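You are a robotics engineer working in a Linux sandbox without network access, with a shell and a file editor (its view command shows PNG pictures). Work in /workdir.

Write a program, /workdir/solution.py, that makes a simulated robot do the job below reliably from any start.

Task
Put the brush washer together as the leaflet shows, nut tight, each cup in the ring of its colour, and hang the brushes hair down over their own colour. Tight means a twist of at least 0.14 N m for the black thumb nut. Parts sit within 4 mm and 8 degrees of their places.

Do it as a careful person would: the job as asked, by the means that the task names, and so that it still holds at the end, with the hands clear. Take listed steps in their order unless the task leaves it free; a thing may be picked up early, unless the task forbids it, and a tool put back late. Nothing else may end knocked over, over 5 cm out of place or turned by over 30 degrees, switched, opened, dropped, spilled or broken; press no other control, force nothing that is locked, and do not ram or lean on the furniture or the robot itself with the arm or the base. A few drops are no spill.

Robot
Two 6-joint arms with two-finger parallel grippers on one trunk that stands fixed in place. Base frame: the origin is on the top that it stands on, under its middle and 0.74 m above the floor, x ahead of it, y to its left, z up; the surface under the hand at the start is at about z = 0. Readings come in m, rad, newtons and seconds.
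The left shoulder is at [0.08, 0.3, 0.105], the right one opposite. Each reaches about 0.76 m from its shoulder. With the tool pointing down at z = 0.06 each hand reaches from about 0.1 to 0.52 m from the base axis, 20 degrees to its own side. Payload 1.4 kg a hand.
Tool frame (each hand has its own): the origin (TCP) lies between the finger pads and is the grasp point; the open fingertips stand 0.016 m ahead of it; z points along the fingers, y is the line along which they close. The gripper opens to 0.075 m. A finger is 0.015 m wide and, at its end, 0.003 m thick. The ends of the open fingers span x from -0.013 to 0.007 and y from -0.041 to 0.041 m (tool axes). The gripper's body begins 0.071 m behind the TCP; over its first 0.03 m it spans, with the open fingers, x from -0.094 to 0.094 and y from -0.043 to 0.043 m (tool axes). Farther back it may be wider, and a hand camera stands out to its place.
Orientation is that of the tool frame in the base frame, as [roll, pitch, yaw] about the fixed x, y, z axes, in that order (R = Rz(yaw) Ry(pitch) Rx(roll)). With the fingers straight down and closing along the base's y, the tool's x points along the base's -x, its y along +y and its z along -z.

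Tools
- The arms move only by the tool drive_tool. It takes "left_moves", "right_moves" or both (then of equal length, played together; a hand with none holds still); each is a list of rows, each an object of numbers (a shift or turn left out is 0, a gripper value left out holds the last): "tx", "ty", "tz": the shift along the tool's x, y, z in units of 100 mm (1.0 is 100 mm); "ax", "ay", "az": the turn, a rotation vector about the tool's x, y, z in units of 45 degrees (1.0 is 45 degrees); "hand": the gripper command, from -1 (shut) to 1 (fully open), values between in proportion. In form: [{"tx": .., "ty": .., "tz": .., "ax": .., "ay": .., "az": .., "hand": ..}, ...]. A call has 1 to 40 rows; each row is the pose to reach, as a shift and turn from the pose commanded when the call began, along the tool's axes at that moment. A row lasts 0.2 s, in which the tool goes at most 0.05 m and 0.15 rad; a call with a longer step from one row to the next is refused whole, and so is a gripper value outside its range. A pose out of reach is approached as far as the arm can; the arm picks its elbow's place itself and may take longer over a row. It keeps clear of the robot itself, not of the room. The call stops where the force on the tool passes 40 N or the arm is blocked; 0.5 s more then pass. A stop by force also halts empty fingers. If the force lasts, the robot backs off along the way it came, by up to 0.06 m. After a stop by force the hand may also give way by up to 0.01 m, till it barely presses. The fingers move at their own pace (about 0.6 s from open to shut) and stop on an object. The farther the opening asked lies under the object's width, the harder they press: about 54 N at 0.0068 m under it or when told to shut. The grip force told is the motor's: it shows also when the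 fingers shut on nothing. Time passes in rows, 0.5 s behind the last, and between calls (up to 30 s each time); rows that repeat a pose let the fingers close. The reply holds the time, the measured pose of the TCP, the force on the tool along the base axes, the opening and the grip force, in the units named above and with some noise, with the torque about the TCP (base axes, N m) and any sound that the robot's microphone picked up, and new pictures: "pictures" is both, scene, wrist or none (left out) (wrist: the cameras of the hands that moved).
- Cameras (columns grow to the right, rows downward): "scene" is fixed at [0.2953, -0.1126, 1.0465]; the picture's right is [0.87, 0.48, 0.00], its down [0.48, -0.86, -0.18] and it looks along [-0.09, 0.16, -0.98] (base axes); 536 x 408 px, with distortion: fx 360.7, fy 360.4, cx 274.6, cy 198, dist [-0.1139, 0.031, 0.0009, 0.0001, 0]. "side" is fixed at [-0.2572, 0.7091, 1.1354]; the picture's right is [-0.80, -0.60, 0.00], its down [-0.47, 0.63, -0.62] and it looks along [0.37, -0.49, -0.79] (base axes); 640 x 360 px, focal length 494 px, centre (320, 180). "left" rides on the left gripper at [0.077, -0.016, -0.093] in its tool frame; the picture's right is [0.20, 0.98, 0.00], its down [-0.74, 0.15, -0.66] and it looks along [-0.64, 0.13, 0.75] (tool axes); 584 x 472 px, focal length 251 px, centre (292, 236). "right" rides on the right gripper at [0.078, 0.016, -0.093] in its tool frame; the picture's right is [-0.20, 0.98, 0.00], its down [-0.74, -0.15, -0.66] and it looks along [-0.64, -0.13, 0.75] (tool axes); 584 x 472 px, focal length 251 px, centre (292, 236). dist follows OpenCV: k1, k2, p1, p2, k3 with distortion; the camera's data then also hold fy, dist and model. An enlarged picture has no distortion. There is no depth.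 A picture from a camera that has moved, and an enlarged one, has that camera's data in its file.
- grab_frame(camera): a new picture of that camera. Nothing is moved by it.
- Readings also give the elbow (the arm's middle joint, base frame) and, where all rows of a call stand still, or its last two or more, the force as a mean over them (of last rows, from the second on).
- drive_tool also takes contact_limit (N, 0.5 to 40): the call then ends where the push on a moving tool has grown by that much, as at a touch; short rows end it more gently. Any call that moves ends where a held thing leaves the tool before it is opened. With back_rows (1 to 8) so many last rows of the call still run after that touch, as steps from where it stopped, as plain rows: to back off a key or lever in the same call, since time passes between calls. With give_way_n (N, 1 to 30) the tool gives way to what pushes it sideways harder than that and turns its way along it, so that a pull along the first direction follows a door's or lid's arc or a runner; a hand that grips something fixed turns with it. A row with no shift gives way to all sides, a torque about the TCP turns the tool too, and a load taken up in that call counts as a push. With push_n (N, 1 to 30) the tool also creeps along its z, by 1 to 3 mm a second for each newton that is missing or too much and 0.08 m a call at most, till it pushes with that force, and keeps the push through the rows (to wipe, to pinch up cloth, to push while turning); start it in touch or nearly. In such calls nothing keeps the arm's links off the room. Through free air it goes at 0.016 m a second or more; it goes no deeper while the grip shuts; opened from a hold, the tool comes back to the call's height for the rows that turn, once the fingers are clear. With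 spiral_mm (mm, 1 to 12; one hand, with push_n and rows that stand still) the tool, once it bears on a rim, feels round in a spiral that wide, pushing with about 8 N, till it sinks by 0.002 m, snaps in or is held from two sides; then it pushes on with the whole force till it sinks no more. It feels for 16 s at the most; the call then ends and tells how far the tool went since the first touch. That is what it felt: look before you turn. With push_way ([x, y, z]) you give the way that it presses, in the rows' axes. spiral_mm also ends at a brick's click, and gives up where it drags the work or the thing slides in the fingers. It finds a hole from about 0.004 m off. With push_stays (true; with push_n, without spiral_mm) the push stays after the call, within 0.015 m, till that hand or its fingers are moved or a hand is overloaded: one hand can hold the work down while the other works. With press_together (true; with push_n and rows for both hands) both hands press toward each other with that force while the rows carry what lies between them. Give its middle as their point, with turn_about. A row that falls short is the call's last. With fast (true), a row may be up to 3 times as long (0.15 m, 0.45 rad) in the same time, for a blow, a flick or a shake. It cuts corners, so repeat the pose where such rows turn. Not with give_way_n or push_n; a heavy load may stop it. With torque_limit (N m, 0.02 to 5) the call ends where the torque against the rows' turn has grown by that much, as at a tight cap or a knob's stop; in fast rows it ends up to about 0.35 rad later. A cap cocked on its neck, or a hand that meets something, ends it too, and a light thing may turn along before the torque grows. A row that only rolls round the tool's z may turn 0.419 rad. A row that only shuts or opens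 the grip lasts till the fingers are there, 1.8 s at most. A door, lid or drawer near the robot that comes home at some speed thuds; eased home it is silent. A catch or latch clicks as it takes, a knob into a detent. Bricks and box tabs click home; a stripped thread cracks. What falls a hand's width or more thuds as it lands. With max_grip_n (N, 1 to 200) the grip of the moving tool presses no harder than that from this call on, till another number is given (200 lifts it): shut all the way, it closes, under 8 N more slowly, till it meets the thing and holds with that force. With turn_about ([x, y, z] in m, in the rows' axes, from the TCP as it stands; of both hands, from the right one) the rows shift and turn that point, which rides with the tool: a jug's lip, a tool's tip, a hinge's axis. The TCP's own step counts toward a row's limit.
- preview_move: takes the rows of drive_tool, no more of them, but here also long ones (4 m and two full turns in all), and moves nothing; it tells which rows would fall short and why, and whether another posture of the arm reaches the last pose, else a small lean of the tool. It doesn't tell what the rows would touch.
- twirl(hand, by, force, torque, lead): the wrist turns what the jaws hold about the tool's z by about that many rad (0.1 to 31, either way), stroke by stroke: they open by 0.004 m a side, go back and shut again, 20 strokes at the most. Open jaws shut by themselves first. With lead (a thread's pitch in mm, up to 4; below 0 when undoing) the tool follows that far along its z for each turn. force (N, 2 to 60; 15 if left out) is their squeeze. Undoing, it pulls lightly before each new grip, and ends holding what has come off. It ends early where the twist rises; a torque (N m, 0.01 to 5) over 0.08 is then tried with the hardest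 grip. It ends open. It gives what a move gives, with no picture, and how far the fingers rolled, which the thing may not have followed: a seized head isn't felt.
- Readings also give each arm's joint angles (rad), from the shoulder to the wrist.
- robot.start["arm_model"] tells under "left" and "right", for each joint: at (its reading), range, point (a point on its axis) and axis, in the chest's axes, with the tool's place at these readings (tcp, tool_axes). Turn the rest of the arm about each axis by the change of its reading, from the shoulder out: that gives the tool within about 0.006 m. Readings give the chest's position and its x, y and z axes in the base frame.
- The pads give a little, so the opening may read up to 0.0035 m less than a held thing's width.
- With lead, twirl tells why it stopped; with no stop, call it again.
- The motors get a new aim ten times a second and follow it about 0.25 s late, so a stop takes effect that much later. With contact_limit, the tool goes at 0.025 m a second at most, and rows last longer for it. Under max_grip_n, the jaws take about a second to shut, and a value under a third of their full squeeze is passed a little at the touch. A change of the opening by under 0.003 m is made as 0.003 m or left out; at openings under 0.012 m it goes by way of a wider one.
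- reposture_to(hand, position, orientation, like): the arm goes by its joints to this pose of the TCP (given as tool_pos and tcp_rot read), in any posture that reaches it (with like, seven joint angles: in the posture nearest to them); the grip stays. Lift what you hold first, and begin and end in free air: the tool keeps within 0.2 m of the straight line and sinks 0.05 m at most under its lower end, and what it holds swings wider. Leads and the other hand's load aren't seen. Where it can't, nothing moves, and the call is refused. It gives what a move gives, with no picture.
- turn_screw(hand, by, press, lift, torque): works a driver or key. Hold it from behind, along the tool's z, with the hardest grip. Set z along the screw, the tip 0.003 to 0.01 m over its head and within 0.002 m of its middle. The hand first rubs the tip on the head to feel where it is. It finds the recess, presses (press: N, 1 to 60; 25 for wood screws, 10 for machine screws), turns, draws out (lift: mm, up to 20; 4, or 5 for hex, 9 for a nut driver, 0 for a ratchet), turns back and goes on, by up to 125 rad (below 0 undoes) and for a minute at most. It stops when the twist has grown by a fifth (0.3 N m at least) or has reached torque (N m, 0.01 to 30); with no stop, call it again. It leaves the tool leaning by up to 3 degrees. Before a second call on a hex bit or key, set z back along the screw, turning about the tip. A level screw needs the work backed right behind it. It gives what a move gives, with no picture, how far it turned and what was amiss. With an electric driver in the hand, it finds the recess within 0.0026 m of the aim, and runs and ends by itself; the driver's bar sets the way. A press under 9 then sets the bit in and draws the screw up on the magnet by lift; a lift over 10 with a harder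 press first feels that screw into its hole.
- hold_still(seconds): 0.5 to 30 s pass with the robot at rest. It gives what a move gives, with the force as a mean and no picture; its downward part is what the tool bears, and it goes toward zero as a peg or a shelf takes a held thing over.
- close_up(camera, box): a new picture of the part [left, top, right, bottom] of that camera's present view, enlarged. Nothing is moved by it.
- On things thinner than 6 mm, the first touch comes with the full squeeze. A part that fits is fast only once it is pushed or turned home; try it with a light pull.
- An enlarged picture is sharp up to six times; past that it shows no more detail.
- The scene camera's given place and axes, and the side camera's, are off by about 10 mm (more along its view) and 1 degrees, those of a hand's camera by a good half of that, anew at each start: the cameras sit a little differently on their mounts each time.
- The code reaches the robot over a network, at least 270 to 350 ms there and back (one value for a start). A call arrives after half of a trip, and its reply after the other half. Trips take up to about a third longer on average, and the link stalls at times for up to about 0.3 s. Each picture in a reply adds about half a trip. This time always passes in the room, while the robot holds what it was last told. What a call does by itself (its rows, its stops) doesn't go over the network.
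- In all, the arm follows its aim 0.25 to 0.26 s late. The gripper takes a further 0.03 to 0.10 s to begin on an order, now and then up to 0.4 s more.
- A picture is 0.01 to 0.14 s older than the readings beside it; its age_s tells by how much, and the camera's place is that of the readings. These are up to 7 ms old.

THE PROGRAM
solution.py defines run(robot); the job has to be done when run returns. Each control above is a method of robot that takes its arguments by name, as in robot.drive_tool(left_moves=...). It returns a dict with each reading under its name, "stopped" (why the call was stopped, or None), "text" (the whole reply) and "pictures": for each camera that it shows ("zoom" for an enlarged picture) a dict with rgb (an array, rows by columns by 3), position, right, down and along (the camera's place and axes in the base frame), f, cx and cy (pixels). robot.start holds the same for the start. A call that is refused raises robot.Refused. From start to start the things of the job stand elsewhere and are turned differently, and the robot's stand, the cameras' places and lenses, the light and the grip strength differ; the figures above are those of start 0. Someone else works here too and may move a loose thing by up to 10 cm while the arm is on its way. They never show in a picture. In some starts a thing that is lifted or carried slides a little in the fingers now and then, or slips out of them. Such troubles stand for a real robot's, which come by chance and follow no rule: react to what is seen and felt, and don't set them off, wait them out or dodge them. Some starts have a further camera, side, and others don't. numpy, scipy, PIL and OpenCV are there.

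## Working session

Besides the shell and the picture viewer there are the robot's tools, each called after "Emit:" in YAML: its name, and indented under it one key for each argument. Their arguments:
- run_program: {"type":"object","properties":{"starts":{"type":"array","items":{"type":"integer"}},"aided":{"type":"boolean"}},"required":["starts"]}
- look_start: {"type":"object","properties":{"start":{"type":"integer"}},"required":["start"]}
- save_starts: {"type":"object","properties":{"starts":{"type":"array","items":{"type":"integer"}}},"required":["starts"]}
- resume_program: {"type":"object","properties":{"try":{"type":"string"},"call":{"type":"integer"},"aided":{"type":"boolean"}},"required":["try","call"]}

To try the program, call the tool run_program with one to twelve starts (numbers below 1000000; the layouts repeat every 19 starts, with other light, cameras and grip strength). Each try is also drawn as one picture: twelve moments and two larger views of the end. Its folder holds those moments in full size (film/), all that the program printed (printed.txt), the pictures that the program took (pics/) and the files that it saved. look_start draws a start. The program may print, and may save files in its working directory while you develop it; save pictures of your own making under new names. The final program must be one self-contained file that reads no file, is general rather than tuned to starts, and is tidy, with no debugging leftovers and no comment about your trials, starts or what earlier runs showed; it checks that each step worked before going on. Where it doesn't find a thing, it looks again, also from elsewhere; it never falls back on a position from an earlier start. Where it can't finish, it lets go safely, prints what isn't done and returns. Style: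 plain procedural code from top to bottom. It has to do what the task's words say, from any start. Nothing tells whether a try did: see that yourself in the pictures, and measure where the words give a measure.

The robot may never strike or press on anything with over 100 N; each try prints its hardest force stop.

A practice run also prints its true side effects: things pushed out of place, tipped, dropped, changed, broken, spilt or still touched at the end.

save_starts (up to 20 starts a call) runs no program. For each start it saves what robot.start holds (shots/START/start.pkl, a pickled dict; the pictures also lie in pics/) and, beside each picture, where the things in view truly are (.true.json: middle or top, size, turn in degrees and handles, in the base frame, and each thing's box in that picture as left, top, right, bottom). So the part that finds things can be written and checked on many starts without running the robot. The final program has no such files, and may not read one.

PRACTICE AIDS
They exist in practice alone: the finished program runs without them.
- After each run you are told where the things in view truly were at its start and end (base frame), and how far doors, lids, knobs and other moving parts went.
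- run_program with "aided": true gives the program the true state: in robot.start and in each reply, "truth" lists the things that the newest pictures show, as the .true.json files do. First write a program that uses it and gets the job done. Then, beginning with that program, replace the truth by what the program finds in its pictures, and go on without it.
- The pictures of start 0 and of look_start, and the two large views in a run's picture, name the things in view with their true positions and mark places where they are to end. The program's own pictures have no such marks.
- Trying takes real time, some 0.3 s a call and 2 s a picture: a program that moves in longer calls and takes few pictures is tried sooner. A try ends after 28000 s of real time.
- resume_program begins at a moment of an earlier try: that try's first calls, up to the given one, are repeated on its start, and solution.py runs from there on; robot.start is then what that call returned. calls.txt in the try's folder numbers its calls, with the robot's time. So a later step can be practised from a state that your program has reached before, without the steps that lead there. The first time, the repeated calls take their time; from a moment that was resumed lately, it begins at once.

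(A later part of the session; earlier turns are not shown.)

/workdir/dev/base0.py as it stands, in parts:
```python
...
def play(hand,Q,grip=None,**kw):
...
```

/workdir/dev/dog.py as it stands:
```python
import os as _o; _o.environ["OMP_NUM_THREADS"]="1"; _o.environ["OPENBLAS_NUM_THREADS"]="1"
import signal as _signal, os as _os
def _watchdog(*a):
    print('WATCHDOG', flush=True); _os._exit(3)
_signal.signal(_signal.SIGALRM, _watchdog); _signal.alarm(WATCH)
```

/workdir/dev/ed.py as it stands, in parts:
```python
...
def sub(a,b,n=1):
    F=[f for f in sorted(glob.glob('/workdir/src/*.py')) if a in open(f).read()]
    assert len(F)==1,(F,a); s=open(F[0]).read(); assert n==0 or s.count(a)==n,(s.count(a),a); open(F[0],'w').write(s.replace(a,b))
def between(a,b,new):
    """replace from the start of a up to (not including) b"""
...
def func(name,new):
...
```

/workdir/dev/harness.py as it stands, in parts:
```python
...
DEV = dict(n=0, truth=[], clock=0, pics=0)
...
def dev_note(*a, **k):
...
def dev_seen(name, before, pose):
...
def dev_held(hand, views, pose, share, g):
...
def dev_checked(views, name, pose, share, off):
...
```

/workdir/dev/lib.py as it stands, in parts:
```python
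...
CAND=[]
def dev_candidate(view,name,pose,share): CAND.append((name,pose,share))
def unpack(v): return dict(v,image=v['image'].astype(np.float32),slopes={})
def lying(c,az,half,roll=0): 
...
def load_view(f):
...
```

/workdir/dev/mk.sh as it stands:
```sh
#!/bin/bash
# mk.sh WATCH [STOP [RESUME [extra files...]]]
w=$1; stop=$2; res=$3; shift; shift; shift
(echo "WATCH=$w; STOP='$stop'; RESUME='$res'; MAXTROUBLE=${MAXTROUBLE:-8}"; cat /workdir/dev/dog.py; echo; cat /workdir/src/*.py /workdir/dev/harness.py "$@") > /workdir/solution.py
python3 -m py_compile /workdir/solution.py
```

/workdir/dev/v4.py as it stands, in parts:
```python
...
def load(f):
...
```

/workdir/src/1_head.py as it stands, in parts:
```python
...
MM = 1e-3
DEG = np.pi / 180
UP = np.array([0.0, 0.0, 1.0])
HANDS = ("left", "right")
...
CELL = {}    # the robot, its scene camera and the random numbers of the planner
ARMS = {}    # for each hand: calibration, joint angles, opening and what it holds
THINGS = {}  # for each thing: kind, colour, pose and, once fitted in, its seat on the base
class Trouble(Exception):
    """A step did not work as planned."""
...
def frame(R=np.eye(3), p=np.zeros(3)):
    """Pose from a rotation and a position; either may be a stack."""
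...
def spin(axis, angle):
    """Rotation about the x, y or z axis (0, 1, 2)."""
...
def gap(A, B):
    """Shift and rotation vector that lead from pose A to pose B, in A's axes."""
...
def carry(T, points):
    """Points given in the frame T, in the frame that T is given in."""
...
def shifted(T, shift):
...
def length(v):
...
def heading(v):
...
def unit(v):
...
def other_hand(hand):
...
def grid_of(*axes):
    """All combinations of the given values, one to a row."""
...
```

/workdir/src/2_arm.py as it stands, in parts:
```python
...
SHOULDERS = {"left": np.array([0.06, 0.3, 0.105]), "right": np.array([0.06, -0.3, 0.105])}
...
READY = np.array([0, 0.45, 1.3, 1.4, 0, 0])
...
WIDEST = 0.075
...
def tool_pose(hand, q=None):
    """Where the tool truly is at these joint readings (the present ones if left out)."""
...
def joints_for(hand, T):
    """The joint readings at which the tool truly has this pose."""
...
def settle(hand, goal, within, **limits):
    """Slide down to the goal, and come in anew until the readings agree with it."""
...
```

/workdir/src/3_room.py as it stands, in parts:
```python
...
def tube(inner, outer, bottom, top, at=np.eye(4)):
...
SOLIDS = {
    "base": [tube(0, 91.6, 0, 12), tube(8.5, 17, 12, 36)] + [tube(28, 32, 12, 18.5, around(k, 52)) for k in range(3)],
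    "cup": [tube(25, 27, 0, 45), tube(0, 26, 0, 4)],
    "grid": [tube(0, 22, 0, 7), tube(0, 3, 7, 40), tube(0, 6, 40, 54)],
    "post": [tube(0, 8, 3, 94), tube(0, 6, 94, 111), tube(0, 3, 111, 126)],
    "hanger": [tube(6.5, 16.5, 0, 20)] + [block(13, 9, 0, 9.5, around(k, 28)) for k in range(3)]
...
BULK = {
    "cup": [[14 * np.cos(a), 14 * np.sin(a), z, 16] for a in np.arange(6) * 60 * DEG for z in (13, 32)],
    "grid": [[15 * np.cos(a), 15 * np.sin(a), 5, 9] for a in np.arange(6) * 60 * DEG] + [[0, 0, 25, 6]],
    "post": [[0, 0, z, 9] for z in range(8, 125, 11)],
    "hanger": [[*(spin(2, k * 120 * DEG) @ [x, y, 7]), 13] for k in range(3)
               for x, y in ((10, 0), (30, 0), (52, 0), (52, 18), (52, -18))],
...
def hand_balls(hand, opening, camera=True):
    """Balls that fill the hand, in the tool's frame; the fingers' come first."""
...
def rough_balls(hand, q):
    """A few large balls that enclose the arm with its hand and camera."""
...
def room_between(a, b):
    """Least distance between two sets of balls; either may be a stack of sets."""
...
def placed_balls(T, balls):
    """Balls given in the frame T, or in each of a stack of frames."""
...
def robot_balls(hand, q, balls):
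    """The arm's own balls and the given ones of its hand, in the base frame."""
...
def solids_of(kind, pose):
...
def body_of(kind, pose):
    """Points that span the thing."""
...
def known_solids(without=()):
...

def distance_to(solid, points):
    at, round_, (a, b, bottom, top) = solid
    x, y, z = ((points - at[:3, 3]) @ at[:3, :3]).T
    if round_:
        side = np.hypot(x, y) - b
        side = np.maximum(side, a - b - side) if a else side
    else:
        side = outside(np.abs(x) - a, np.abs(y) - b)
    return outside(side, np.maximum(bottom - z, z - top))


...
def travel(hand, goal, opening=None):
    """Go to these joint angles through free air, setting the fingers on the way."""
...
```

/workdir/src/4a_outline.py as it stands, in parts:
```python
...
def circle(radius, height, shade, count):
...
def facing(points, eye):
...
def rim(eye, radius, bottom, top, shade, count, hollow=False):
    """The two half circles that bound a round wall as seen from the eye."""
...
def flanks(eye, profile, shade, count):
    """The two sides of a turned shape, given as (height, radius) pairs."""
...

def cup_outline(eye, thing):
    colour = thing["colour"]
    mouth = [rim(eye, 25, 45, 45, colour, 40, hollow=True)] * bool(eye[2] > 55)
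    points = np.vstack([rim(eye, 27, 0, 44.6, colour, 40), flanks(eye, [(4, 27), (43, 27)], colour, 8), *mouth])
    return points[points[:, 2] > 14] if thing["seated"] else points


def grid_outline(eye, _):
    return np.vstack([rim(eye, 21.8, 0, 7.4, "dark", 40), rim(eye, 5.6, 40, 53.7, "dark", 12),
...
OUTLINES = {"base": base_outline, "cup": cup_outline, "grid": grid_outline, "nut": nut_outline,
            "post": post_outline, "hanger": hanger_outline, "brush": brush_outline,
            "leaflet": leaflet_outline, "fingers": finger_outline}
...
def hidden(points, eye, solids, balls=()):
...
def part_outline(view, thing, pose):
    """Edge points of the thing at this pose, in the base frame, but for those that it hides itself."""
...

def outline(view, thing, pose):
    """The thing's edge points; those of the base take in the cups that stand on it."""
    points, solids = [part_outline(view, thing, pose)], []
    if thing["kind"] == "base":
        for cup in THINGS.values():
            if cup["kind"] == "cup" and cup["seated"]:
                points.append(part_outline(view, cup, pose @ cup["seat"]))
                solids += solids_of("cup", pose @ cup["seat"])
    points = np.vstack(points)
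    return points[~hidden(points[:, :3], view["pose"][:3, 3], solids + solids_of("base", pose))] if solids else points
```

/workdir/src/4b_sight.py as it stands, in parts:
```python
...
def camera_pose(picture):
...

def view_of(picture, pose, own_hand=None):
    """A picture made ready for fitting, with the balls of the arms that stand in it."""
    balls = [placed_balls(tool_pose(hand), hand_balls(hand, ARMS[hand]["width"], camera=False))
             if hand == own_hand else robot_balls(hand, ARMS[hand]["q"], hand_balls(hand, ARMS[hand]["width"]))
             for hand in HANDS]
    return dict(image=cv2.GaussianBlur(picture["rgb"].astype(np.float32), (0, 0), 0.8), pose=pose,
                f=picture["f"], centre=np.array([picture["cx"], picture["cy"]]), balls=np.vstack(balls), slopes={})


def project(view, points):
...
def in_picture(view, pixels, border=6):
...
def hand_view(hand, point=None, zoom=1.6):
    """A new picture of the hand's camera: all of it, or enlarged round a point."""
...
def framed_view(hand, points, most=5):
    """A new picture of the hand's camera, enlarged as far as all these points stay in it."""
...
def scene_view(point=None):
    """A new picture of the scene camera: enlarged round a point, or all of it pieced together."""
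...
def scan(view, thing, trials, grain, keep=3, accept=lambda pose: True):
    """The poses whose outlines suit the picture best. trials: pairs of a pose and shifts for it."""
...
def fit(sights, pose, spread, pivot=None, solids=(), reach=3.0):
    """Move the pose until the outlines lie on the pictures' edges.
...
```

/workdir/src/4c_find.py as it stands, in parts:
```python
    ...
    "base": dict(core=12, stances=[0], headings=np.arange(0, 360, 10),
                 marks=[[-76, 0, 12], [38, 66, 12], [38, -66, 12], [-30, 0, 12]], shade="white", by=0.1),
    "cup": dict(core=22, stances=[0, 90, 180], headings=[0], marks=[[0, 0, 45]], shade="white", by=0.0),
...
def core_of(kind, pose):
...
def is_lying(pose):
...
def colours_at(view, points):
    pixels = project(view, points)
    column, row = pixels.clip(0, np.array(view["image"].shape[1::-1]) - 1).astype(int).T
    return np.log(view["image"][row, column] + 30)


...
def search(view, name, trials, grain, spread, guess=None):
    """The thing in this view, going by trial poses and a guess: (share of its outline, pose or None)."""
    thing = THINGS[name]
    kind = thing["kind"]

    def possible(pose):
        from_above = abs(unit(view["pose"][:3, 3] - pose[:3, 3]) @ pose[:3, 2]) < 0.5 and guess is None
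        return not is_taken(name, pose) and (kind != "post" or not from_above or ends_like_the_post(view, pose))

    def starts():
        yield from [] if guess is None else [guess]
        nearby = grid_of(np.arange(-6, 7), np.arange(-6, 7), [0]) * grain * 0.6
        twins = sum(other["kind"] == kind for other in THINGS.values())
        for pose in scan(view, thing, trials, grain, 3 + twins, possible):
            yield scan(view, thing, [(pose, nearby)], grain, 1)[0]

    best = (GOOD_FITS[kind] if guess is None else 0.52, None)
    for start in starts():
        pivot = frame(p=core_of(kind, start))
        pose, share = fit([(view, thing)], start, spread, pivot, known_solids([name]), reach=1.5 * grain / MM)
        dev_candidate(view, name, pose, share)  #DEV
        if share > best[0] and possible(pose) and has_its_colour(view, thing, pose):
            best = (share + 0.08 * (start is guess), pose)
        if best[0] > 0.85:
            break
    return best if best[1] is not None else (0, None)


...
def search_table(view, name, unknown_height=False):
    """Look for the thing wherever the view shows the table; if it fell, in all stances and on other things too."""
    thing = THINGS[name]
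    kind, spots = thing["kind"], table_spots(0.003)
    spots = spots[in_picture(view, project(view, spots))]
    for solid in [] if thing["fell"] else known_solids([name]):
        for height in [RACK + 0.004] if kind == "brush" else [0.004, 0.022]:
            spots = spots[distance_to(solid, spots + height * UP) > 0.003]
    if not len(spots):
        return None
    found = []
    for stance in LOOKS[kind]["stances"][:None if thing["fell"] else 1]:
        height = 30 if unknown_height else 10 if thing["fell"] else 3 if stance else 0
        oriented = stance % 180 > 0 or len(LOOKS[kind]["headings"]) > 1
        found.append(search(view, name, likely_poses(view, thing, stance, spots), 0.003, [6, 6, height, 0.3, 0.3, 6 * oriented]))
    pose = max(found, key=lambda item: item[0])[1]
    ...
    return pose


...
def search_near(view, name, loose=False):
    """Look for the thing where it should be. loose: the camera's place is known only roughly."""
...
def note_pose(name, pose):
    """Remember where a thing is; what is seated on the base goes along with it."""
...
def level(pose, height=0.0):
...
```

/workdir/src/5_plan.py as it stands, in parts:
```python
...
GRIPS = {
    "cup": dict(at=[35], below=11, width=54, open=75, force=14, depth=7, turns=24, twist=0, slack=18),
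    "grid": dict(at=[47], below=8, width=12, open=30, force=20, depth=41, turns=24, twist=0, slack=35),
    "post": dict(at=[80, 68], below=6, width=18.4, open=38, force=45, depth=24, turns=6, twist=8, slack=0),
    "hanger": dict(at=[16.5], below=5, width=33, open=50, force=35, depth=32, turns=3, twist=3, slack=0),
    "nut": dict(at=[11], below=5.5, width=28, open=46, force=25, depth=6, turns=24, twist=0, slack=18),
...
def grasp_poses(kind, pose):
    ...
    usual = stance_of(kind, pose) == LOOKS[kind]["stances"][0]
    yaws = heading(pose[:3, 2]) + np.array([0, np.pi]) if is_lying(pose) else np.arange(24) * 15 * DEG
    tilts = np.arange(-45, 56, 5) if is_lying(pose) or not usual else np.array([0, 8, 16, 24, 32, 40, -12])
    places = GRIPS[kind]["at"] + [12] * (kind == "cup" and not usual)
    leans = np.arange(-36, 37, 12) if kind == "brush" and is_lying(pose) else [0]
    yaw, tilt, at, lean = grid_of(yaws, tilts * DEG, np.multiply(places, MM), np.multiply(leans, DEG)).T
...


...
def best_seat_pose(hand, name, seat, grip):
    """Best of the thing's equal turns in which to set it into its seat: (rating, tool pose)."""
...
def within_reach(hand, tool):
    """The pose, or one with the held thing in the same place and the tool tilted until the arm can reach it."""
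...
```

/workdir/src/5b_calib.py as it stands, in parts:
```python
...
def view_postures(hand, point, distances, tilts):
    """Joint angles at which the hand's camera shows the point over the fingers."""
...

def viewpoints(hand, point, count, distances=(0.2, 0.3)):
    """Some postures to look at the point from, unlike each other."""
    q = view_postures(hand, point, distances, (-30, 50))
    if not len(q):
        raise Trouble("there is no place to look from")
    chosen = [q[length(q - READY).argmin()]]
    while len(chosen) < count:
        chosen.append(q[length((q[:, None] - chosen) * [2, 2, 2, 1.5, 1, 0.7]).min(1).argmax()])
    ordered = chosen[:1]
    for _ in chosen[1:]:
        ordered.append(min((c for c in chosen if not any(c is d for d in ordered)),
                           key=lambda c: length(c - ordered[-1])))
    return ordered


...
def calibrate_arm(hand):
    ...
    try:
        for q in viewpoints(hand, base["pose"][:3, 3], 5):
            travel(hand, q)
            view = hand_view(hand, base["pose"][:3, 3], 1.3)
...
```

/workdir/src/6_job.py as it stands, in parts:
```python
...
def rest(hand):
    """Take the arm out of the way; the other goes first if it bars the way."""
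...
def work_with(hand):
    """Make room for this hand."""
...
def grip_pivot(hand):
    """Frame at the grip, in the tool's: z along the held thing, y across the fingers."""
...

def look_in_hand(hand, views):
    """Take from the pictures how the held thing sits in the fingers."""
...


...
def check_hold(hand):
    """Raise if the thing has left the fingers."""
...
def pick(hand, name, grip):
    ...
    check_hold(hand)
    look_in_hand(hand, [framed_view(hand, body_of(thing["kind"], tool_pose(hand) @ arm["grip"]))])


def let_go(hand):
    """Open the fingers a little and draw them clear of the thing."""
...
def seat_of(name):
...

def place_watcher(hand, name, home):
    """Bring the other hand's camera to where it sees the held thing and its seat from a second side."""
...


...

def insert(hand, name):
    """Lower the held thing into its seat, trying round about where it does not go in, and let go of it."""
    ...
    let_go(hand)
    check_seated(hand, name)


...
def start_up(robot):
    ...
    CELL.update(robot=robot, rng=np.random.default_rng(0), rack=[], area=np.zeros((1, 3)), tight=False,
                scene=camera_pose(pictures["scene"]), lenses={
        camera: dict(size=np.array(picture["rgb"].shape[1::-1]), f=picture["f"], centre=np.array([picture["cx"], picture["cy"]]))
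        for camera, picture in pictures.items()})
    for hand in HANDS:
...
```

View /tmp/m.png

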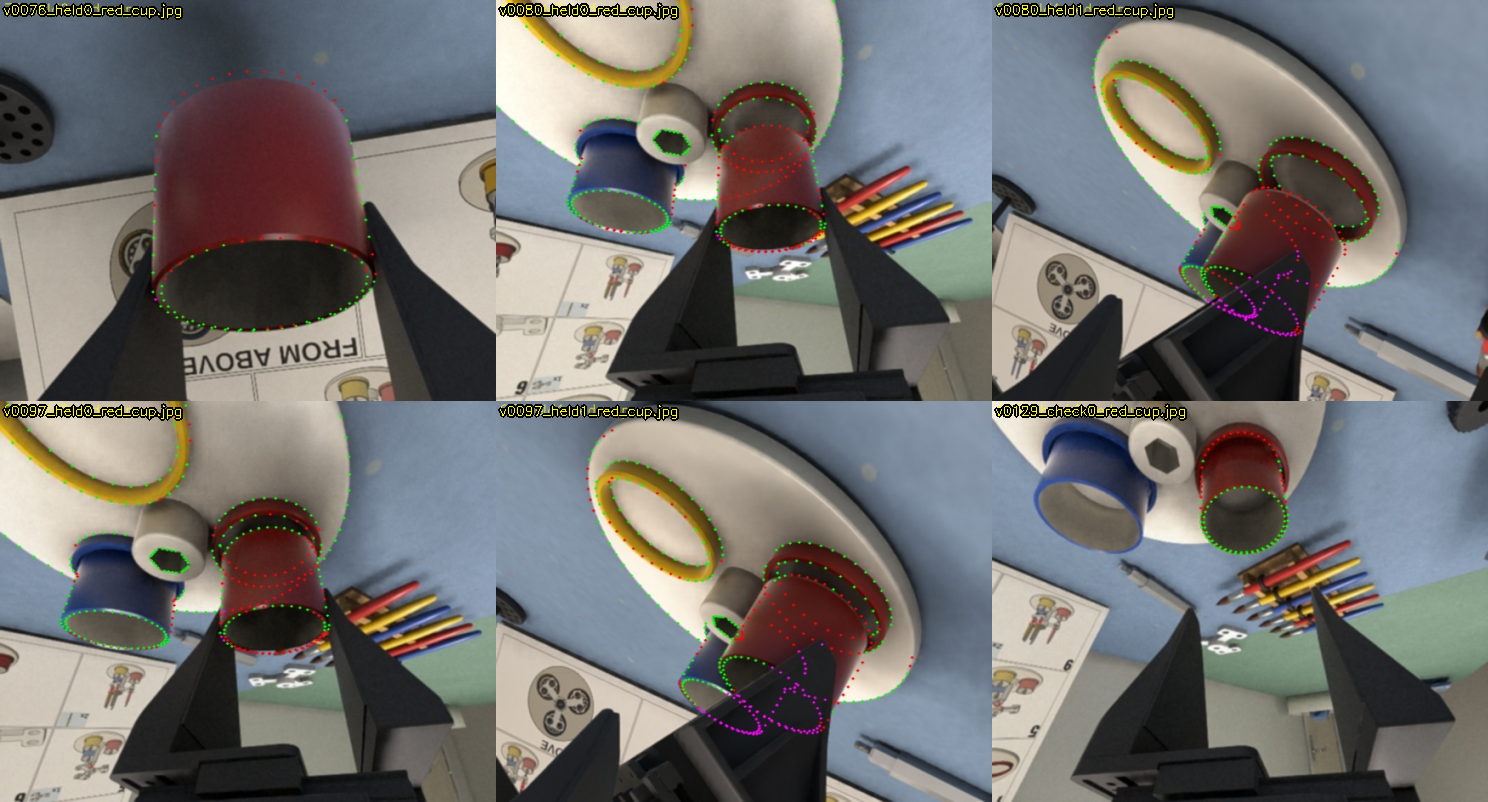

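```bash
cd /workdir/dev; export OMP_NUM_THREADS=1; cat > /tmp/a.py <<'E'
import sys; sys.path.insert(0,'/workdir/dev')
from lib import *
import lib
D=[]
for f in sorted(glob.glob('/workdir/runs/02[23]_start*/s*_held*.pkl')+glob.glob('/workdir/runs/02[23]_start*/s*_seen.pkl')):
    d=pickle.load(open(f,'rb'))
    if 'cup' in d['name'] and 'grid' not in d['name']: D.append(f)
print(len(D)); D=D[::2]
P=dict(rb=27,zb=0,rt=27,zt=44.6,ri=25,zi=45,rf=27)
def cup(eye,thing):
    c=thing['colour']; low,high=circle(P['rb'],P['zb'],c,40),circle(P['rt'],P['zt'],c,40); near=facing(high,eye)
    mouth=[rim(eye,P['ri'],P['zi'],P['zi'],c,40,hollow=True)]*bool(eye[2]>55)
    return np.vstack([low[near==(eye[2]>0)],high[near!=(eye[2]>44.6)],flanks(eye,[(4,P['rf']),(43,P['rf'])],c,8),*mouth])
OUTLINES['cup']=cup; SOLIDS['cup']=[tube(25,26.5,2,44.5),tube(0,25,1,4)]
def score():
    S=[]
    for f in D:
        d=load_view(f); th=dict(THINGS[d['name']],seated=False)
        p,s=fit([(d['view'],th)],d['pose'],[3,3,3,2,2,0],frame(p=core_of('cup',d['pose'])),reach=3); S.append(s)
    return np.mean(S)
best=score(); print(P,best)
for rnd in range(2):
  for k in P:
    for st in (-.5,.5):
        for _ in range(4):
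            P[k]+=st/(1+rnd); s=score()
            if s>best+.002: best=s; print(P,round(best,3),flush=True)
            else: P[k]-=st/(1+rnd); break
E
timeout 500 python3 /tmp/a.py
```

```text
108
{'rb': 27, 'zb': 0, 'rt': 27, 'zt': 44.6, 'ri': 25, 'zi': 45, 'rf': 27} 0.7437047243268838
{'rb': 26.5, 'zb': 0, 'rt': 27, 'zt': 44.6, 'ri': 25, 'zi': 45, 'rf': 27} 0.751
{'rb': 26.0, 'zb': 0, 'rt': 27, 'zt': 44.6, 'ri': 25, 'zi': 45, 'rf': 27} 0.753
{'rb': 26.0, 'zb': 0.5, 'rt': 27, 'zt': 44.6, 'ri': 25, 'zi': 45, 'rf': 27} 0.757
{'rb': 26.0, 'zb': 0.5, 'rt': 27.5, 'zt': 44.6, 'ri': 25, 'zi': 45, 'rf': 27} 0.768
{'rb': 26.0, 'zb': 0.5, 'rt': 27.5, 'zt': 45.1, 'ri': 25, 'zi': 45, 'rf': 27} 0.777
{'rb': 26.25, 'zb': 0.5, 'rt': 27.5, 'zt': 45.1, 'ri': 25.0, 'zi': 45.0, 'rf': 27.0} 0.78
{'rb': 26.25, 'zb': 0.75, 'rt': 27.5, 'zt': 45.1, 'ri': 25.0, 'zi': 45.0, 'rf': 27.0} 0.782
{'rb': 26.25, 'zb': 0.75, 'rt': 27.25, 'zt': 45.1, 'ri': 25.0, 'zi': 45.0, 'rf': 27.0} 0.785
{'rb': 26.25, 'zb': 0.75, 'rt': 27.25, 'zt': 45.35, 'ri': 25.0, 'zi': 45.0, 'rf': 27.0} 0.788
{'rb': 26.25, 'zb': 0.75, 'rt': 27.25, 'zt': 45.6, 'ri': 25.0, 'zi': 45.0, 'rf': 27.0} 0.79
{'rb': 26.25, 'zb': 0.75, 'rt': 27.25, 'zt': 45.6, 'ri': 25.25, 'zi': 45.0, 'rf': 27.0} 0.795
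```

```bash
cd /workdir/dev; export OMP_NUM_THREADS=1; cp -r ../src /tmp/src_023; cat > /tmp/e.py <<'E'
import sys; sys.path.insert(0,'/workdir/dev')
from ed import *
func('cup_outline','''
def cup_outline(eye, thing):
    colour = thing["colour"]
    mouth = [rim(eye, 25.1, 45, 45, colour, 40, hollow=True)] * bool(eye[2] > 55)
    points = np.vstack([rim(eye, 27.1, 0.6, 45.2, colour, 40), flanks(eye, [(4, 27), (43, 27)], colour, 8), *mouth])
    points[points[:, 2] < 1, :2] *= 0.97  # the foot is rounded
    return points[points[:, 2] > 14] if thing["seated"] else points
''')
sub('''"cup": [tube(25, 27, 0, 45), tube(0, 26, 0, 4)],''','''"cup": [tube(25, 27, 0, 45), tube(0, 26, 0, 4)],''')
func('outline','''
def outline(view, thing, pose):
    """The thing's edge points; those of the base take in the cups, and all that is seated on it hides some."""
    points, solids = [part_outline(view, thing, pose)], []
    for part in THINGS.values() if thing["kind"] == "base" else []:
        if part["seated"]:
            at = pose @ np.linalg.inv(thing["pose"]) @ part["pose"]
            solids += solids_of(part["kind"], at)[:None if part["kind"] in ("post", "hanger") else 1]
            if part["kind"] == "cup":
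                points.append(part_outline(view, part, at))
    points = np.vstack(points)
    return points[~hidden(points[:, :3], view["pose"][:3, 3], solids + solids_of("base", pose))] if solids else points
''')
sub('''solids += solids_of(part["kind"], at)[:None if part["kind"] in ("post", "hanger") else 1]''','''solids += solids_of(part["kind"], at)''')
sub('''def distance_to(solid, points):''','''def solids_round(name):
    """The known solids but for those that would move with this thing."""
    return known_solids([other for other, thing in THINGS.items() if other == name or name == "base" and thing["seated"]])


def distance_to(solid, points):''')
sub('''fit([(view, thing)], start, spread, pivot, known_solids([name]), reach''','''fit([(view, thing)], start, spread, pivot, solids_round(name), reach''')
sub('''for solid in [] if thing["fell"] else known_solids([name]):''','''for solid in [] if thing["fell"] else solids_round(name):''')
sub('''[38, -66, 12], [-30, 0, 12]]''','''[38, -66, 12], [-55, 0, 12]]''')
# picture size
sub('''    return dict(image=cv2.GaussianBlur(picture["rgb"].astype(np.float32), (0, 0), 0.8), pose=pose,
                f=picture["f"], centre=np.array([picture["cx"], picture["cy"]]), balls=np.vstack(balls), slopes={})''',
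'''    return dict(lens_of(picture), image=cv2.GaussianBlur(picture["rgb"].astype(np.float32), (0, 0), 0.8),
                pose=pose, balls=np.vstack(balls), slopes={})''')
sub('''def view_of(picture''','''def lens_of(picture):
    return dict(size=np.array(picture["rgb"].shape[1::-1]), f=picture["f"], centre=np.array([picture["cx"], picture["cy"]]))


def view_of(picture''')
sub('''np.array(view["image"].shape[1::-1])''','''view["size"]''',0) if False else None
import glob
for f in glob.glob('/workdir/src/*.py'):
    s=open(f).read(); open(f,'w').write(s.replace('np.array(view["image"].shape[1::-1])','view["size"]'))
sub('''scene=camera_pose(pictures["scene"]), lenses={
        camera: dict(size=np.array(picture["rgb"].shape[1::-1]), f=picture["f"], centre=np.array([picture["cx"], picture["cy"]]))
        for camera, picture in pictures.items()})''','''scene=camera_pose(pictures["scene"]),
                lenses={camera: lens_of(picture) for camera, picture in pictures.items()})''')
# hanger on its flats
sub('''    yaws = heading(pose[:3, 2]) + np.array([0, np.pi]) if is_lying(pose) else np.arange(24) * 15 * DEG
''','''    yaws = heading(pose[:3, 2]) + np.array([0, np.pi]) if is_lying(pose) else np.arange(24) * 15 * DEG
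    if kind == "hanger":  # its hub has six flats
        yaws = heading(pose[:3, 0]) + np.arange(6) * 60 * DEG
''')
sub('''"hanger": dict(at=[16.5], below=5, width=33, open=50,''','''"hanger": dict(at=[16.5], below=5, width=31.5, open=50,''')
func('viewpoints','''
def viewpoints(hand, point, count, distances=(0.2, 0.3)):
    """Some postures to look at the point from, unlike each other; none if it cannot be seen."""
    q = view_postures(hand, point, distances, (-30, 50))
    chosen = [q[length(q - READY).argmin()]] if len(q) else []
    while 0 < len(chosen) < count:
        chosen.append(q[length((q[:, None] - chosen) * [2, 2, 2, 1.5, 1, 0.7]).min(1).argmax()])
    ordered = chosen[:1]
    for _ in chosen[1:]:
        ordered.append(min((c for c in chosen if not any(c is d for d in ordered)),
                           key=lambda c: length(c - ordered[-1])))
    return ordered
''')
func('find','''
def looks_round(near):
    """Pictures of the free hands' cameras, of one part of the table after another."""
    spots = grid_of([0.17, 0.32, 0.47], [-0.25, -0.05, 0.15, 0.33, 0.5], [0.0])
    for spot in [near * [1, 1, 0], *spots[length(spots - near).argsort()]]:
        for hand in sorted(HANDS, key=lambda hand: length(spot - SHOULDERS[hand])):
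            postures = [] if ARMS[hand]["holds"] else viewpoints(hand, spot, 1, (0.22, 0.35))
            if postures:
                work_with(hand)
                travel(hand, postures[0], WIDEST)
                yield hand_view(hand)
                break


def looks_from_above(near):
    """Pictures of the scene camera with the arms out of the way: of the part round a point, then of all."""
    for hand in HANDS:
        rest(hand)
    yield scene_view(near)
    yield scene_view()


def find(name):
    """Look for a thing that is not where it was; from close by first, if the view from above has misled."""
    thing = THINGS[name]
    last = thing["pose"] if thing["pose"] is not None else thing["last"]
    near = np.array([0.3, 0.2, 0.0]) if last is None else last[:3, 3] * [1, 1, 0]
    for looks in (looks_from_above, looks_round)[::-1 if len(thing["failed"]) % 3 == 2 else 1]:
        for view in looks(near):
            pose = search_table(view, name)
            if pose is not None:
                note_pose(name, pose)
                thing["lost"] = False
                dev_seen(name, pose, pose)  #DEV
                return
            thing["fell"] = name != "base" and last is not None
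    raise Trouble(f"the {name} is nowhere to be seen")
''')
func('look_in_hand','''
def look_in_hand(hand, views, spread):
    """Take from the pictures how the held thing sits in the fingers.

    spread: by how many mm it may be off at the grip: along the fingers, across them and along its axis.
    """
    arm, tool = ARMS[hand], tool_pose(hand)
    thing = THINGS[arm["holds"]]
    sights, solids = [(view, thing) for view in views], known_solids([arm["holds"]])
    if thing["kind"] == "post" and arm["width"] < 0.016:  # it has rolled onto two flats
        arm["grip"] = arm["grip"] @ frame(spin(2, (heading(arm["grip"][1, :3]) % (60 * DEG)) - 30 * DEG))
    pivot, held = tool @ grip_pivot(hand), tool @ arm["grip"]
    steps, across = np.arange(-0.012, 0.0121, 0.0015), np.arange(-4, 5) * 0.0015 if spread[1] > 2 else [0.0]
    spread = [*spread, 0.7 * spread[1] ** 0.5, 3, GRIPS[thing["kind"]]["twist"]]
    pose, share = fit(sights, held, spread, pivot, solids, reach=4)
    if share < 0.75:
        turns = [spin(1, turn * DEG) for turn in range(-24, 25, 3)]
        turns += [spin(2, turn * DEG) for turn in range(-56, 57, 4) if thing["kind"] == "hanger"]
        shifts = grid_of(steps, across, steps) @ pivot[:3, :3].T
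        trials = [(pivot @ frame(turn) @ np.linalg.inv(pivot) @ held, shifts) for turn in turns]
        for start in [start for view in views for start in scan(view, thing, trials, 0.0015, keep=2)]:
            other = fit(sights, start, spread, pivot, solids)
            if other[1] > share + 0.1:
                pose, share = other
    dev_held(hand, views, pose, share, gap(pivot, pose @ np.linalg.inv(held) @ pivot))  #DEV
    if share > 0.4:
        arm["grip"] = np.linalg.inv(tool) @ pose
''')
sub('''tool_pose(hand) @ arm["grip"]))])


def let_go''','''tool_pose(hand) @ arm["grip"]))], (2, 0.4, 2))


def let_go''')
between('def place_watcher(','def insert(','''def place_watcher(hand, name, home, views):
    """Bring the other hand's camera to where it sees the held thing and its seat, from a side that the views lack."""
    arm, watcher, kind = ARMS[hand], other_hand(hand), THINGS[name]["kind"]
    entry, base = carry(seat_of(name), GRIPS[kind]["depth"] * MM * UP), THINGS["base"]["pose"]
    spots = np.vstack([carry(tool_pose(hand) @ arm["grip"], np.array(BULK[kind])[:12, :3] * MM), [entry] * 4])
    edge = carry(base, circle(85, 12, "any", 12)[:, :3] * MM)
    balls = robot_balls(hand, arm["q"], hand_balls(hand, arm["width"]))
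    solids = known_solids([name, THINGS[name]["host"]])
    postures = view_postures(watcher, (entry + base[:3, 3]) / 2, (0.26, 0.5), (0, 70))
    postures = postures[room_between(rough_balls(watcher, postures), rough_balls(hand, joints_for(hand, home))) > 0.05]
    scores, ways = np.zeros(len(postures)), np.zeros((len(postures), 3))
    for k, q in enumerate(postures):
        tool = tool_pose(watcher, q)
        lens = dict(CELL["lenses"][watcher], pose=tool @ ARMS[watcher]["mount"])
        eye, fingers = lens["pose"][:3, 3], placed_balls(tool, hand_balls(watcher, WIDEST - 0.01, camera=False))
        seen = [in_picture(lens, project(lens, points)) & ~hidden(points, eye, in_the_way, np.r_[balls, fingers])
                for points, in_the_way in ((spots, solids), (edge, []))]
        ways[k] = unit(eye - entry)
        scores[k] = (seen[0].mean() * seen[1].mean() * np.clip(0.4 + 1.5 * ways[k, 2], 0, 1)
                     * (1 - 0.08 * length(q - ARMS[watcher]["q"])))
    if views:
        scores *= np.abs(np.sin(heading(ways) - heading(views[-1]["pose"][:3, 3] - entry)))
    else:
        scores *= (scores * np.abs(np.sin(heading(ways)[:, None] - heading(ways)))).max(1, initial=0) ** 0.5
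    dev_note("watcher", len(postures), scores.max(initial=0))  #DEV
    if scores.max(initial=0) > 0.1:
        travel(watcher, postures[scores.argmax()], WIDEST)
        ARMS[watcher]["watches"] = True


def watcher_view(hand, points):
    """A picture of the watching hand's camera, whose place is taken from the washer in it; None if that fails."""
    watcher, base = other_hand(hand), THINGS["base"]
    if not ARMS[watcher]["watches"]:
        return None
    view = framed_view(watcher, np.vstack([points, carry(base["pose"], circle(80, 12, "any", 8)[:, :3] * MM)]))
    seen = search_near(view, "base", loose=True)
    if seen is None:
        return None
    dev_note("watched", DEV["best"][2], gap(base["pose"], seen) / ([MM] * 3 + [DEG] * 3))  #DEV
    return dict(view, pose=base["pose"] @ np.linalg.inv(seen) @ view["pose"])


def own_view(hand, point):
    """A picture of the working hand's camera, from which the washer's pose is taken; None if it is not in it."""
    view = hand_view(hand, point, 1.15)
    seen = search_near(view, "base")
    if seen is None or length(gap(THINGS["base"]["pose"], seen)[3:]) > 5 * DEG:
        return None
    dev_seen("base", THINGS["base"]["pose"], seen)  #DEV
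    note_pose("base", seen)
    return view


def sight_seat(hand, name, home):
    """Look at the washer and the held thing together, from two sides if possible."""
    arm, thing, tool = ARMS[hand], THINGS[name], tool_pose(hand)
    thing["pose"] = tool @ arm["grip"]
    try:
        middle = (seat_of(name)[:3, 3] + THINGS["base"]["pose"][:3, 3] + 2 * tool[:3, 3]) / 4
        own = None if thing["kind"] == "brush" else own_view(hand, middle)  # over a brush the fingers hide the washer
        views = [own] if own else []
        for count in range(3):
            if len(views) < 2 and (count or not ARMS[other_hand(hand)]["watches"]):
                place_watcher(hand, name, home, views)
            if len(views) < 2:
                views += filter(None, [watcher_view(hand, body_of(thing["kind"], thing["pose"]))])
        if not views:
            THINGS["base"]["lost"] = True
            raise Trouble("the washer is not where it was")
        grip_point = (tool @ grip_pivot(hand))[:3, 3]
        look_in_hand(hand, views, (2, 1, 2) if own else (5, 5, 4))
        thing["pose"] = tool @ arm["grip"]
        if thing["host"] != "base":
            refit_part(thing["host"], views)
        if not own:  # what seems a shift in the fingers is one between arm and washer
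            shift = (grip_point - (tool @ grip_pivot(hand))[:3, 3]) * [1, 1, 0]
            arm["grip"] = np.linalg.inv(tool) @ shifted(thing["pose"], shift)
            note_pose("base", shifted(THINGS["base"]["pose"], shift))
    finally:
        thing["pose"] = None


def refit_part(name, views):
    """Take from the views how a seated part stands within its play."""
    part = THINGS[name]
    fits = [fit([(view, part) for view in views], part["pose"] @ frame(spin(2, turn * DEG)),
                [1.5, 1.5, 1, 0.5, 0.5, 3], solids=known_solids([name]), reach=4)
            for turn in ((0, -5, 5, -10) if part["kind"] == "hanger" else [0])]
    pose, share = max(fits, key=lambda item: item[1])
    dev_checked(views, name, pose, share, np.r_[(pose - part["pose"])[:3, 3], gap(part["pose"], pose)[5]])  #DEV
    if share > 0.5:
        part["pose"] = pose


def bring_over_seat(hand, name):
    """Hold the thing just over its seat. Returns the tool's pose with the thing home."""
    arm, depth = ARMS[hand], GRIPS[THINGS[name]["kind"]]["depth"] * MM
    tool = best_seat_pose(hand, name, seat_of(name), arm["grip"])[1]
    turn = np.linalg.inv(seat_of(name)) @ tool @ arm["grip"]
    work_with(hand)
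    travel(hand, joints_for(hand, within_reach(hand, shifted(tool, (depth + 0.02) * UP))))
    for allowed in (1, 1, 1.4, 2, 3):
        sight_seat(hand, name, tool)
        check_hold(hand)
        tool = level(seat_of(name), seat_of(name)[2, 3]) @ turn @ np.linalg.inv(arm["grip"])
        above = shifted(tool, (depth + 0.005) * UP)
        off = gap(tool_pose(hand) @ arm["grip"], above @ arm["grip"])
        dev_note("over", name, off / ([MM] * 3 + [DEG] * 3))  #DEV
        if length(off[:2]) > 0.02 or length(off[3:]) > 12 * DEG:
            raise Trouble(f"the {name} is far from its seat")
        if length(off[:2]) < 0.002 * allowed and abs(off[2]) < 0.005 * allowed and length(off[3:]) < 2.5 * DEG * allowed:
            return tool
        settle(hand, within_reach(hand, above), (1.2, 1.2, 2.5))
    raise Trouble(f"the {name} does not come to rest over its seat")


''')
func('check_seated','''
def is_seated(name, views):
    """Whether the views show the thing in its seat."""
    thing, seat = THINGS[name], seat_of(name)
    pose, share = fit([(view, thing) for view in views], seat, [2, 2, 2, 2, 2, 3 * (GRIPS[thing["kind"]]["turns"] < 10)],
                      solids=known_solids([name]), reach=4)
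    off = np.r_[pose[:3, 3] - seat[:3, 3], np.arccos(min(1, pose[2, 2]))]
    dev_checked(views, name, pose, share, off)  #DEV
    return share > 0.45 and length(off[:3]) < 0.004 and off[3] < 7 * DEG


def check_seated(hand, name):
    """See that the thing is in its seat: from where the hands are, and if in doubt from other sides too."""
    thing = THINGS[name]
    thing.update(pose=seat_of(name), seated=False)
    middle = core_of(thing["kind"], thing["pose"])
    views = [own_view(hand, middle), watcher_view(hand, body_of(thing["kind"], thing["pose"]))]
    seated = is_seated(name, [view for view in views if view])
    if not seated:
        work_with(hand)
        for q in viewpoints(hand, middle / [1, 1, 2], 3, (0.22, 0.32)):
            if not seated:
                travel(hand, q, WIDEST)
                thing["pose"] = seat_of(name)
                seated = is_seated(name, [view for view in [own_view(hand, middle)] if view])
    thing.update(pose=seat_of(name), seated=seated, lost=not seated, fell=not seated)
    if not seated:
        raise Trouble(f"the {name} is not in its seat")
''')
sub('''    try:
        for q in viewpoints(hand, base["pose"][:3, 3], 5):''','''    try:
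        for q in viewpoints(hand, base["pose"][:3, 3], 5):''')
E
python3 /tmp/e.py; sed -i "s/def unpack(v): return dict(v,/def unpack(v): return dict(v,size=np.array(v['image'].shape[1::-1]),/" lib.py
cat > /tmp/a.py <<'E'
import sys; sys.path.insert(0,'/workdir/dev')
from lib import *
for f in ['023_start0/s0404_trouble.pkl','023_start0/s0431_trouble.pkl','023_start0/s0476_trouble.pkl']:
    d=load_view('/workdir/runs/'+f); CAND.clear(); t=time.time(); p=search_table(d['view'],'base'); print(d['view']['size'],[float(round(c[2],2)) for c in CAND],None if p is None else (p-THINGS['base']['pose'])[:3,3]/MM,time.time()-t)
E
timeout 200 python3 /tmp/a.py; timeout 350 python3 p8.py 0 1 2 3 4 5 6 7 8 9 10 11 12 13 14 15 16 17 18 | cut -c1-75
```

```text
[584 472] [0.42, 0.19, 0.18, 0.15] None 2.3581748008728027
[1608 1224] [0.84, 0.44, 0.51, 0.3] [0.06 0.   0.  ] 2.715269088745117
[584 472] [0.29, 0.09, 0.09, 0.09] None 1.8520069122314453
0 cR87 cR87 cR95 gL95 gL82 gR87 pL35 hL91 nL62 bL81(-30,-0) bL90(-15,0) bL9
1 cL91 cR87 cL99 gL95 gL91 gR91 pL2 hL91 nL60 bL81(-30,0) bL91(-15,-0) bL92
2 cL99 cL82 cL99 gL82 gL90 gR87 [post relay 31] hL87 nL60 bR5(-8,-36) bL91(
3 cL95 cL99 cL99 gL91 gL84 gL87 pL34 hL82 nL58 bL78(30,0) bL80(10,-0) bL86(
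4 cL99 cR99 cR99 gR87 gR87 gR55 pR36 hL91 nR60 bL81(-30,0) bL24(-12,-36) bL
5 cR99 cR99 cL99 gL95 gR87 gR95 pR18 hL91 nL7 bL33(-23,24) bL70(-15,-12) bL
6 cL93 cR82 cL99 gL95 gR82 gL95 [post relay 31] hL82 nL62 bL80(-30,-0) bL90
7 cL99 cL96 cL99 gL91 gL82 gR82 [post relay 31] hL75 nL62 bL34(-24,-12) bL8
8 cL99 cR93 cR99 gL90 gR87 gR91 [post relay 31] hL82 nL62 bL70(-25,-0) bL90
9 cR91 cR93 cR95 gR87 gL95 gR95 pR35 hL82 nR60 bL80(-35,-0) bL85(-25,0) bL8
10 cL99 cL82 cL99 gL91 [grid relay 49] gR91 [post relay 31] hL91 nL62 bL78(
11 cL93 cR87 cR99 gR87 gL87 gR91 [post relay 31] hL82 nR58 bL81(-30,0) bL91
12 cL87 cR86 cL95 gL82 gL95 gR87 [post relay 31] hL91 nL62 bL75(-30,0) bL85
13 cL99 cR93 cR99 gL87 gR87 gR95 [post relay 31] hL91 nL62 bL80(-30,0) bL25
14 cL87 cR87 cL99 gL82 gR82 gR91 [post relay 31] hL87 nL62 bL66(-30,-0) bL9
15 cR83 cL99 cL99 gL82 gR82 gR91 [post relay 31] hL82 nR58 bL81(-40,0) bL91
16 cL99 cL87 cL99 gL91 gL82 gL82 [post relay 31] hL91 nR58 bL33(-23,24) bL7
17 cL82 cR87 cL99 gL82 gL91 gR91 pL1 hL87 nR58 bL81(-30,0) bL85(-25,-0) bL9
18 cL93 cL87 cL99 gL95 gL91 gR82 pL36 hL91 nL62 bL78(30,0) bL83(5,-0) bL38(
```

```bash
cd /workdir; MAXTROUBLE=5 dev/mk.sh 2000 "" "023_start0"
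```

```text
(no output)
```

Emit:
resume_program:
  try: "023_start0"
  call: 371
  aided: true

```text
start 0: the program ran to its end; ended at 1435 s after 229 calls; force stops 0; side effects: none; picture: runs/024_start0/film.png
truly, at the start (base frame, m): brush washer base middle [0.306, 0.1, 0.018], turned -93.0 degrees; blue rinsing cup middle [0.41, -0.17, 0.023], turned 78.0 degrees; rinsing grid middle [0.192, -0.039, 0.027], turned -84.0 degrees; blue ringed brush middle [0.305, 0.317, 0.022], turned -83.0 degrees; blue ringed brush middle [0.293, 0.409, 0.022], turned -83.0 degrees; red rinsing cup middle [0.474, -0.075, 0.023], turned -148.0 degrees; rinsing grid middle [0.289, -0.131, 0.027], turned 5.0 degrees; red ringed brush middle [0.312, 0.255, 0.022], turned -83.0 degrees; red ringed brush middle [0.297, 0.378, 0.022], turned -83.0 degrees; yellow rinsing cup middle [0.153, -0.136, 0.023], turned 59.0 degrees; rinsing grid middle [0.487, -0.177, 0.027], turned 164.0 degrees; yellow ringed brush middle [0.308, 0.286, 0.022], turned -83.0 degrees; yellow ringed brush middle [0.301, 0.348, 0.022], turned -83.0 degrees; hexagonal post middle [0.447, 0.224, 0.008], turned 84.0 degrees; three-armed hanger middle [0.501, 0.397, 0.01], turned -130.0 degrees; black thumb nut middle [0.144, 0.182, 0.008], turned -5.0 degrees
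truly, at the end (base frame, m): brush washer base middle [0.306, 0.1, 0.018], turned -94.0 degrees; blue rinsing cup middle [0.357, 0.096, 0.035], turned 148.0 degrees; rinsing grid middle [0.283, 0.145, 0.043], turned -148.0 degrees; blue ringed brush middle [0.358, 0.113, 0.129], turned -6.0 degrees; blue ringed brush middle [0.358, 0.083, 0.129], turned -3.0 degrees; red rinsing cup middle [0.283, 0.146, 0.035], turned -78.0 degrees; rinsing grid middle [0.357, 0.095, 0.043], turned 1.0 degrees; red ringed brush middle [0.269, 0.14, 0.129], turned 106.0 degrees; red ringed brush middle [0.296, 0.153, 0.129], turned -2.0 degrees; yellow rinsing cup middle [0.277, 0.056, 0.035], turned 69.0 degrees; rinsing grid middle [0.276, 0.057, 0.043], turned -140.0 degrees; yellow ringed brush middle [0.29, 0.048, 0.129], turned 88.0 degrees; yellow ringed brush middle [0.266, 0.064, 0.129], turned 97.0 degrees; hexagonal post middle [0.306, 0.1, 0.075], turned -93.0 degrees; three-armed hanger middle [0.303, 0.096, 0.116], turned 147.0 degrees; black thumb nut middle [0.306, 0.1, 0.134], turned -83.0 degrees
Trying to fit in the first yellow brush: the fingers met something on their way down to the first yellow brush.
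Trying to fit in the first yellow brush: the right arm was stopped on its way: the arm fell short.
Trying to fit in the first yellow brush: the left arm was stopped on its way: the arm fell short.
Trying to fit in the first yellow brush: the fingers met something on their way down to the first yellow brush.
left None
```

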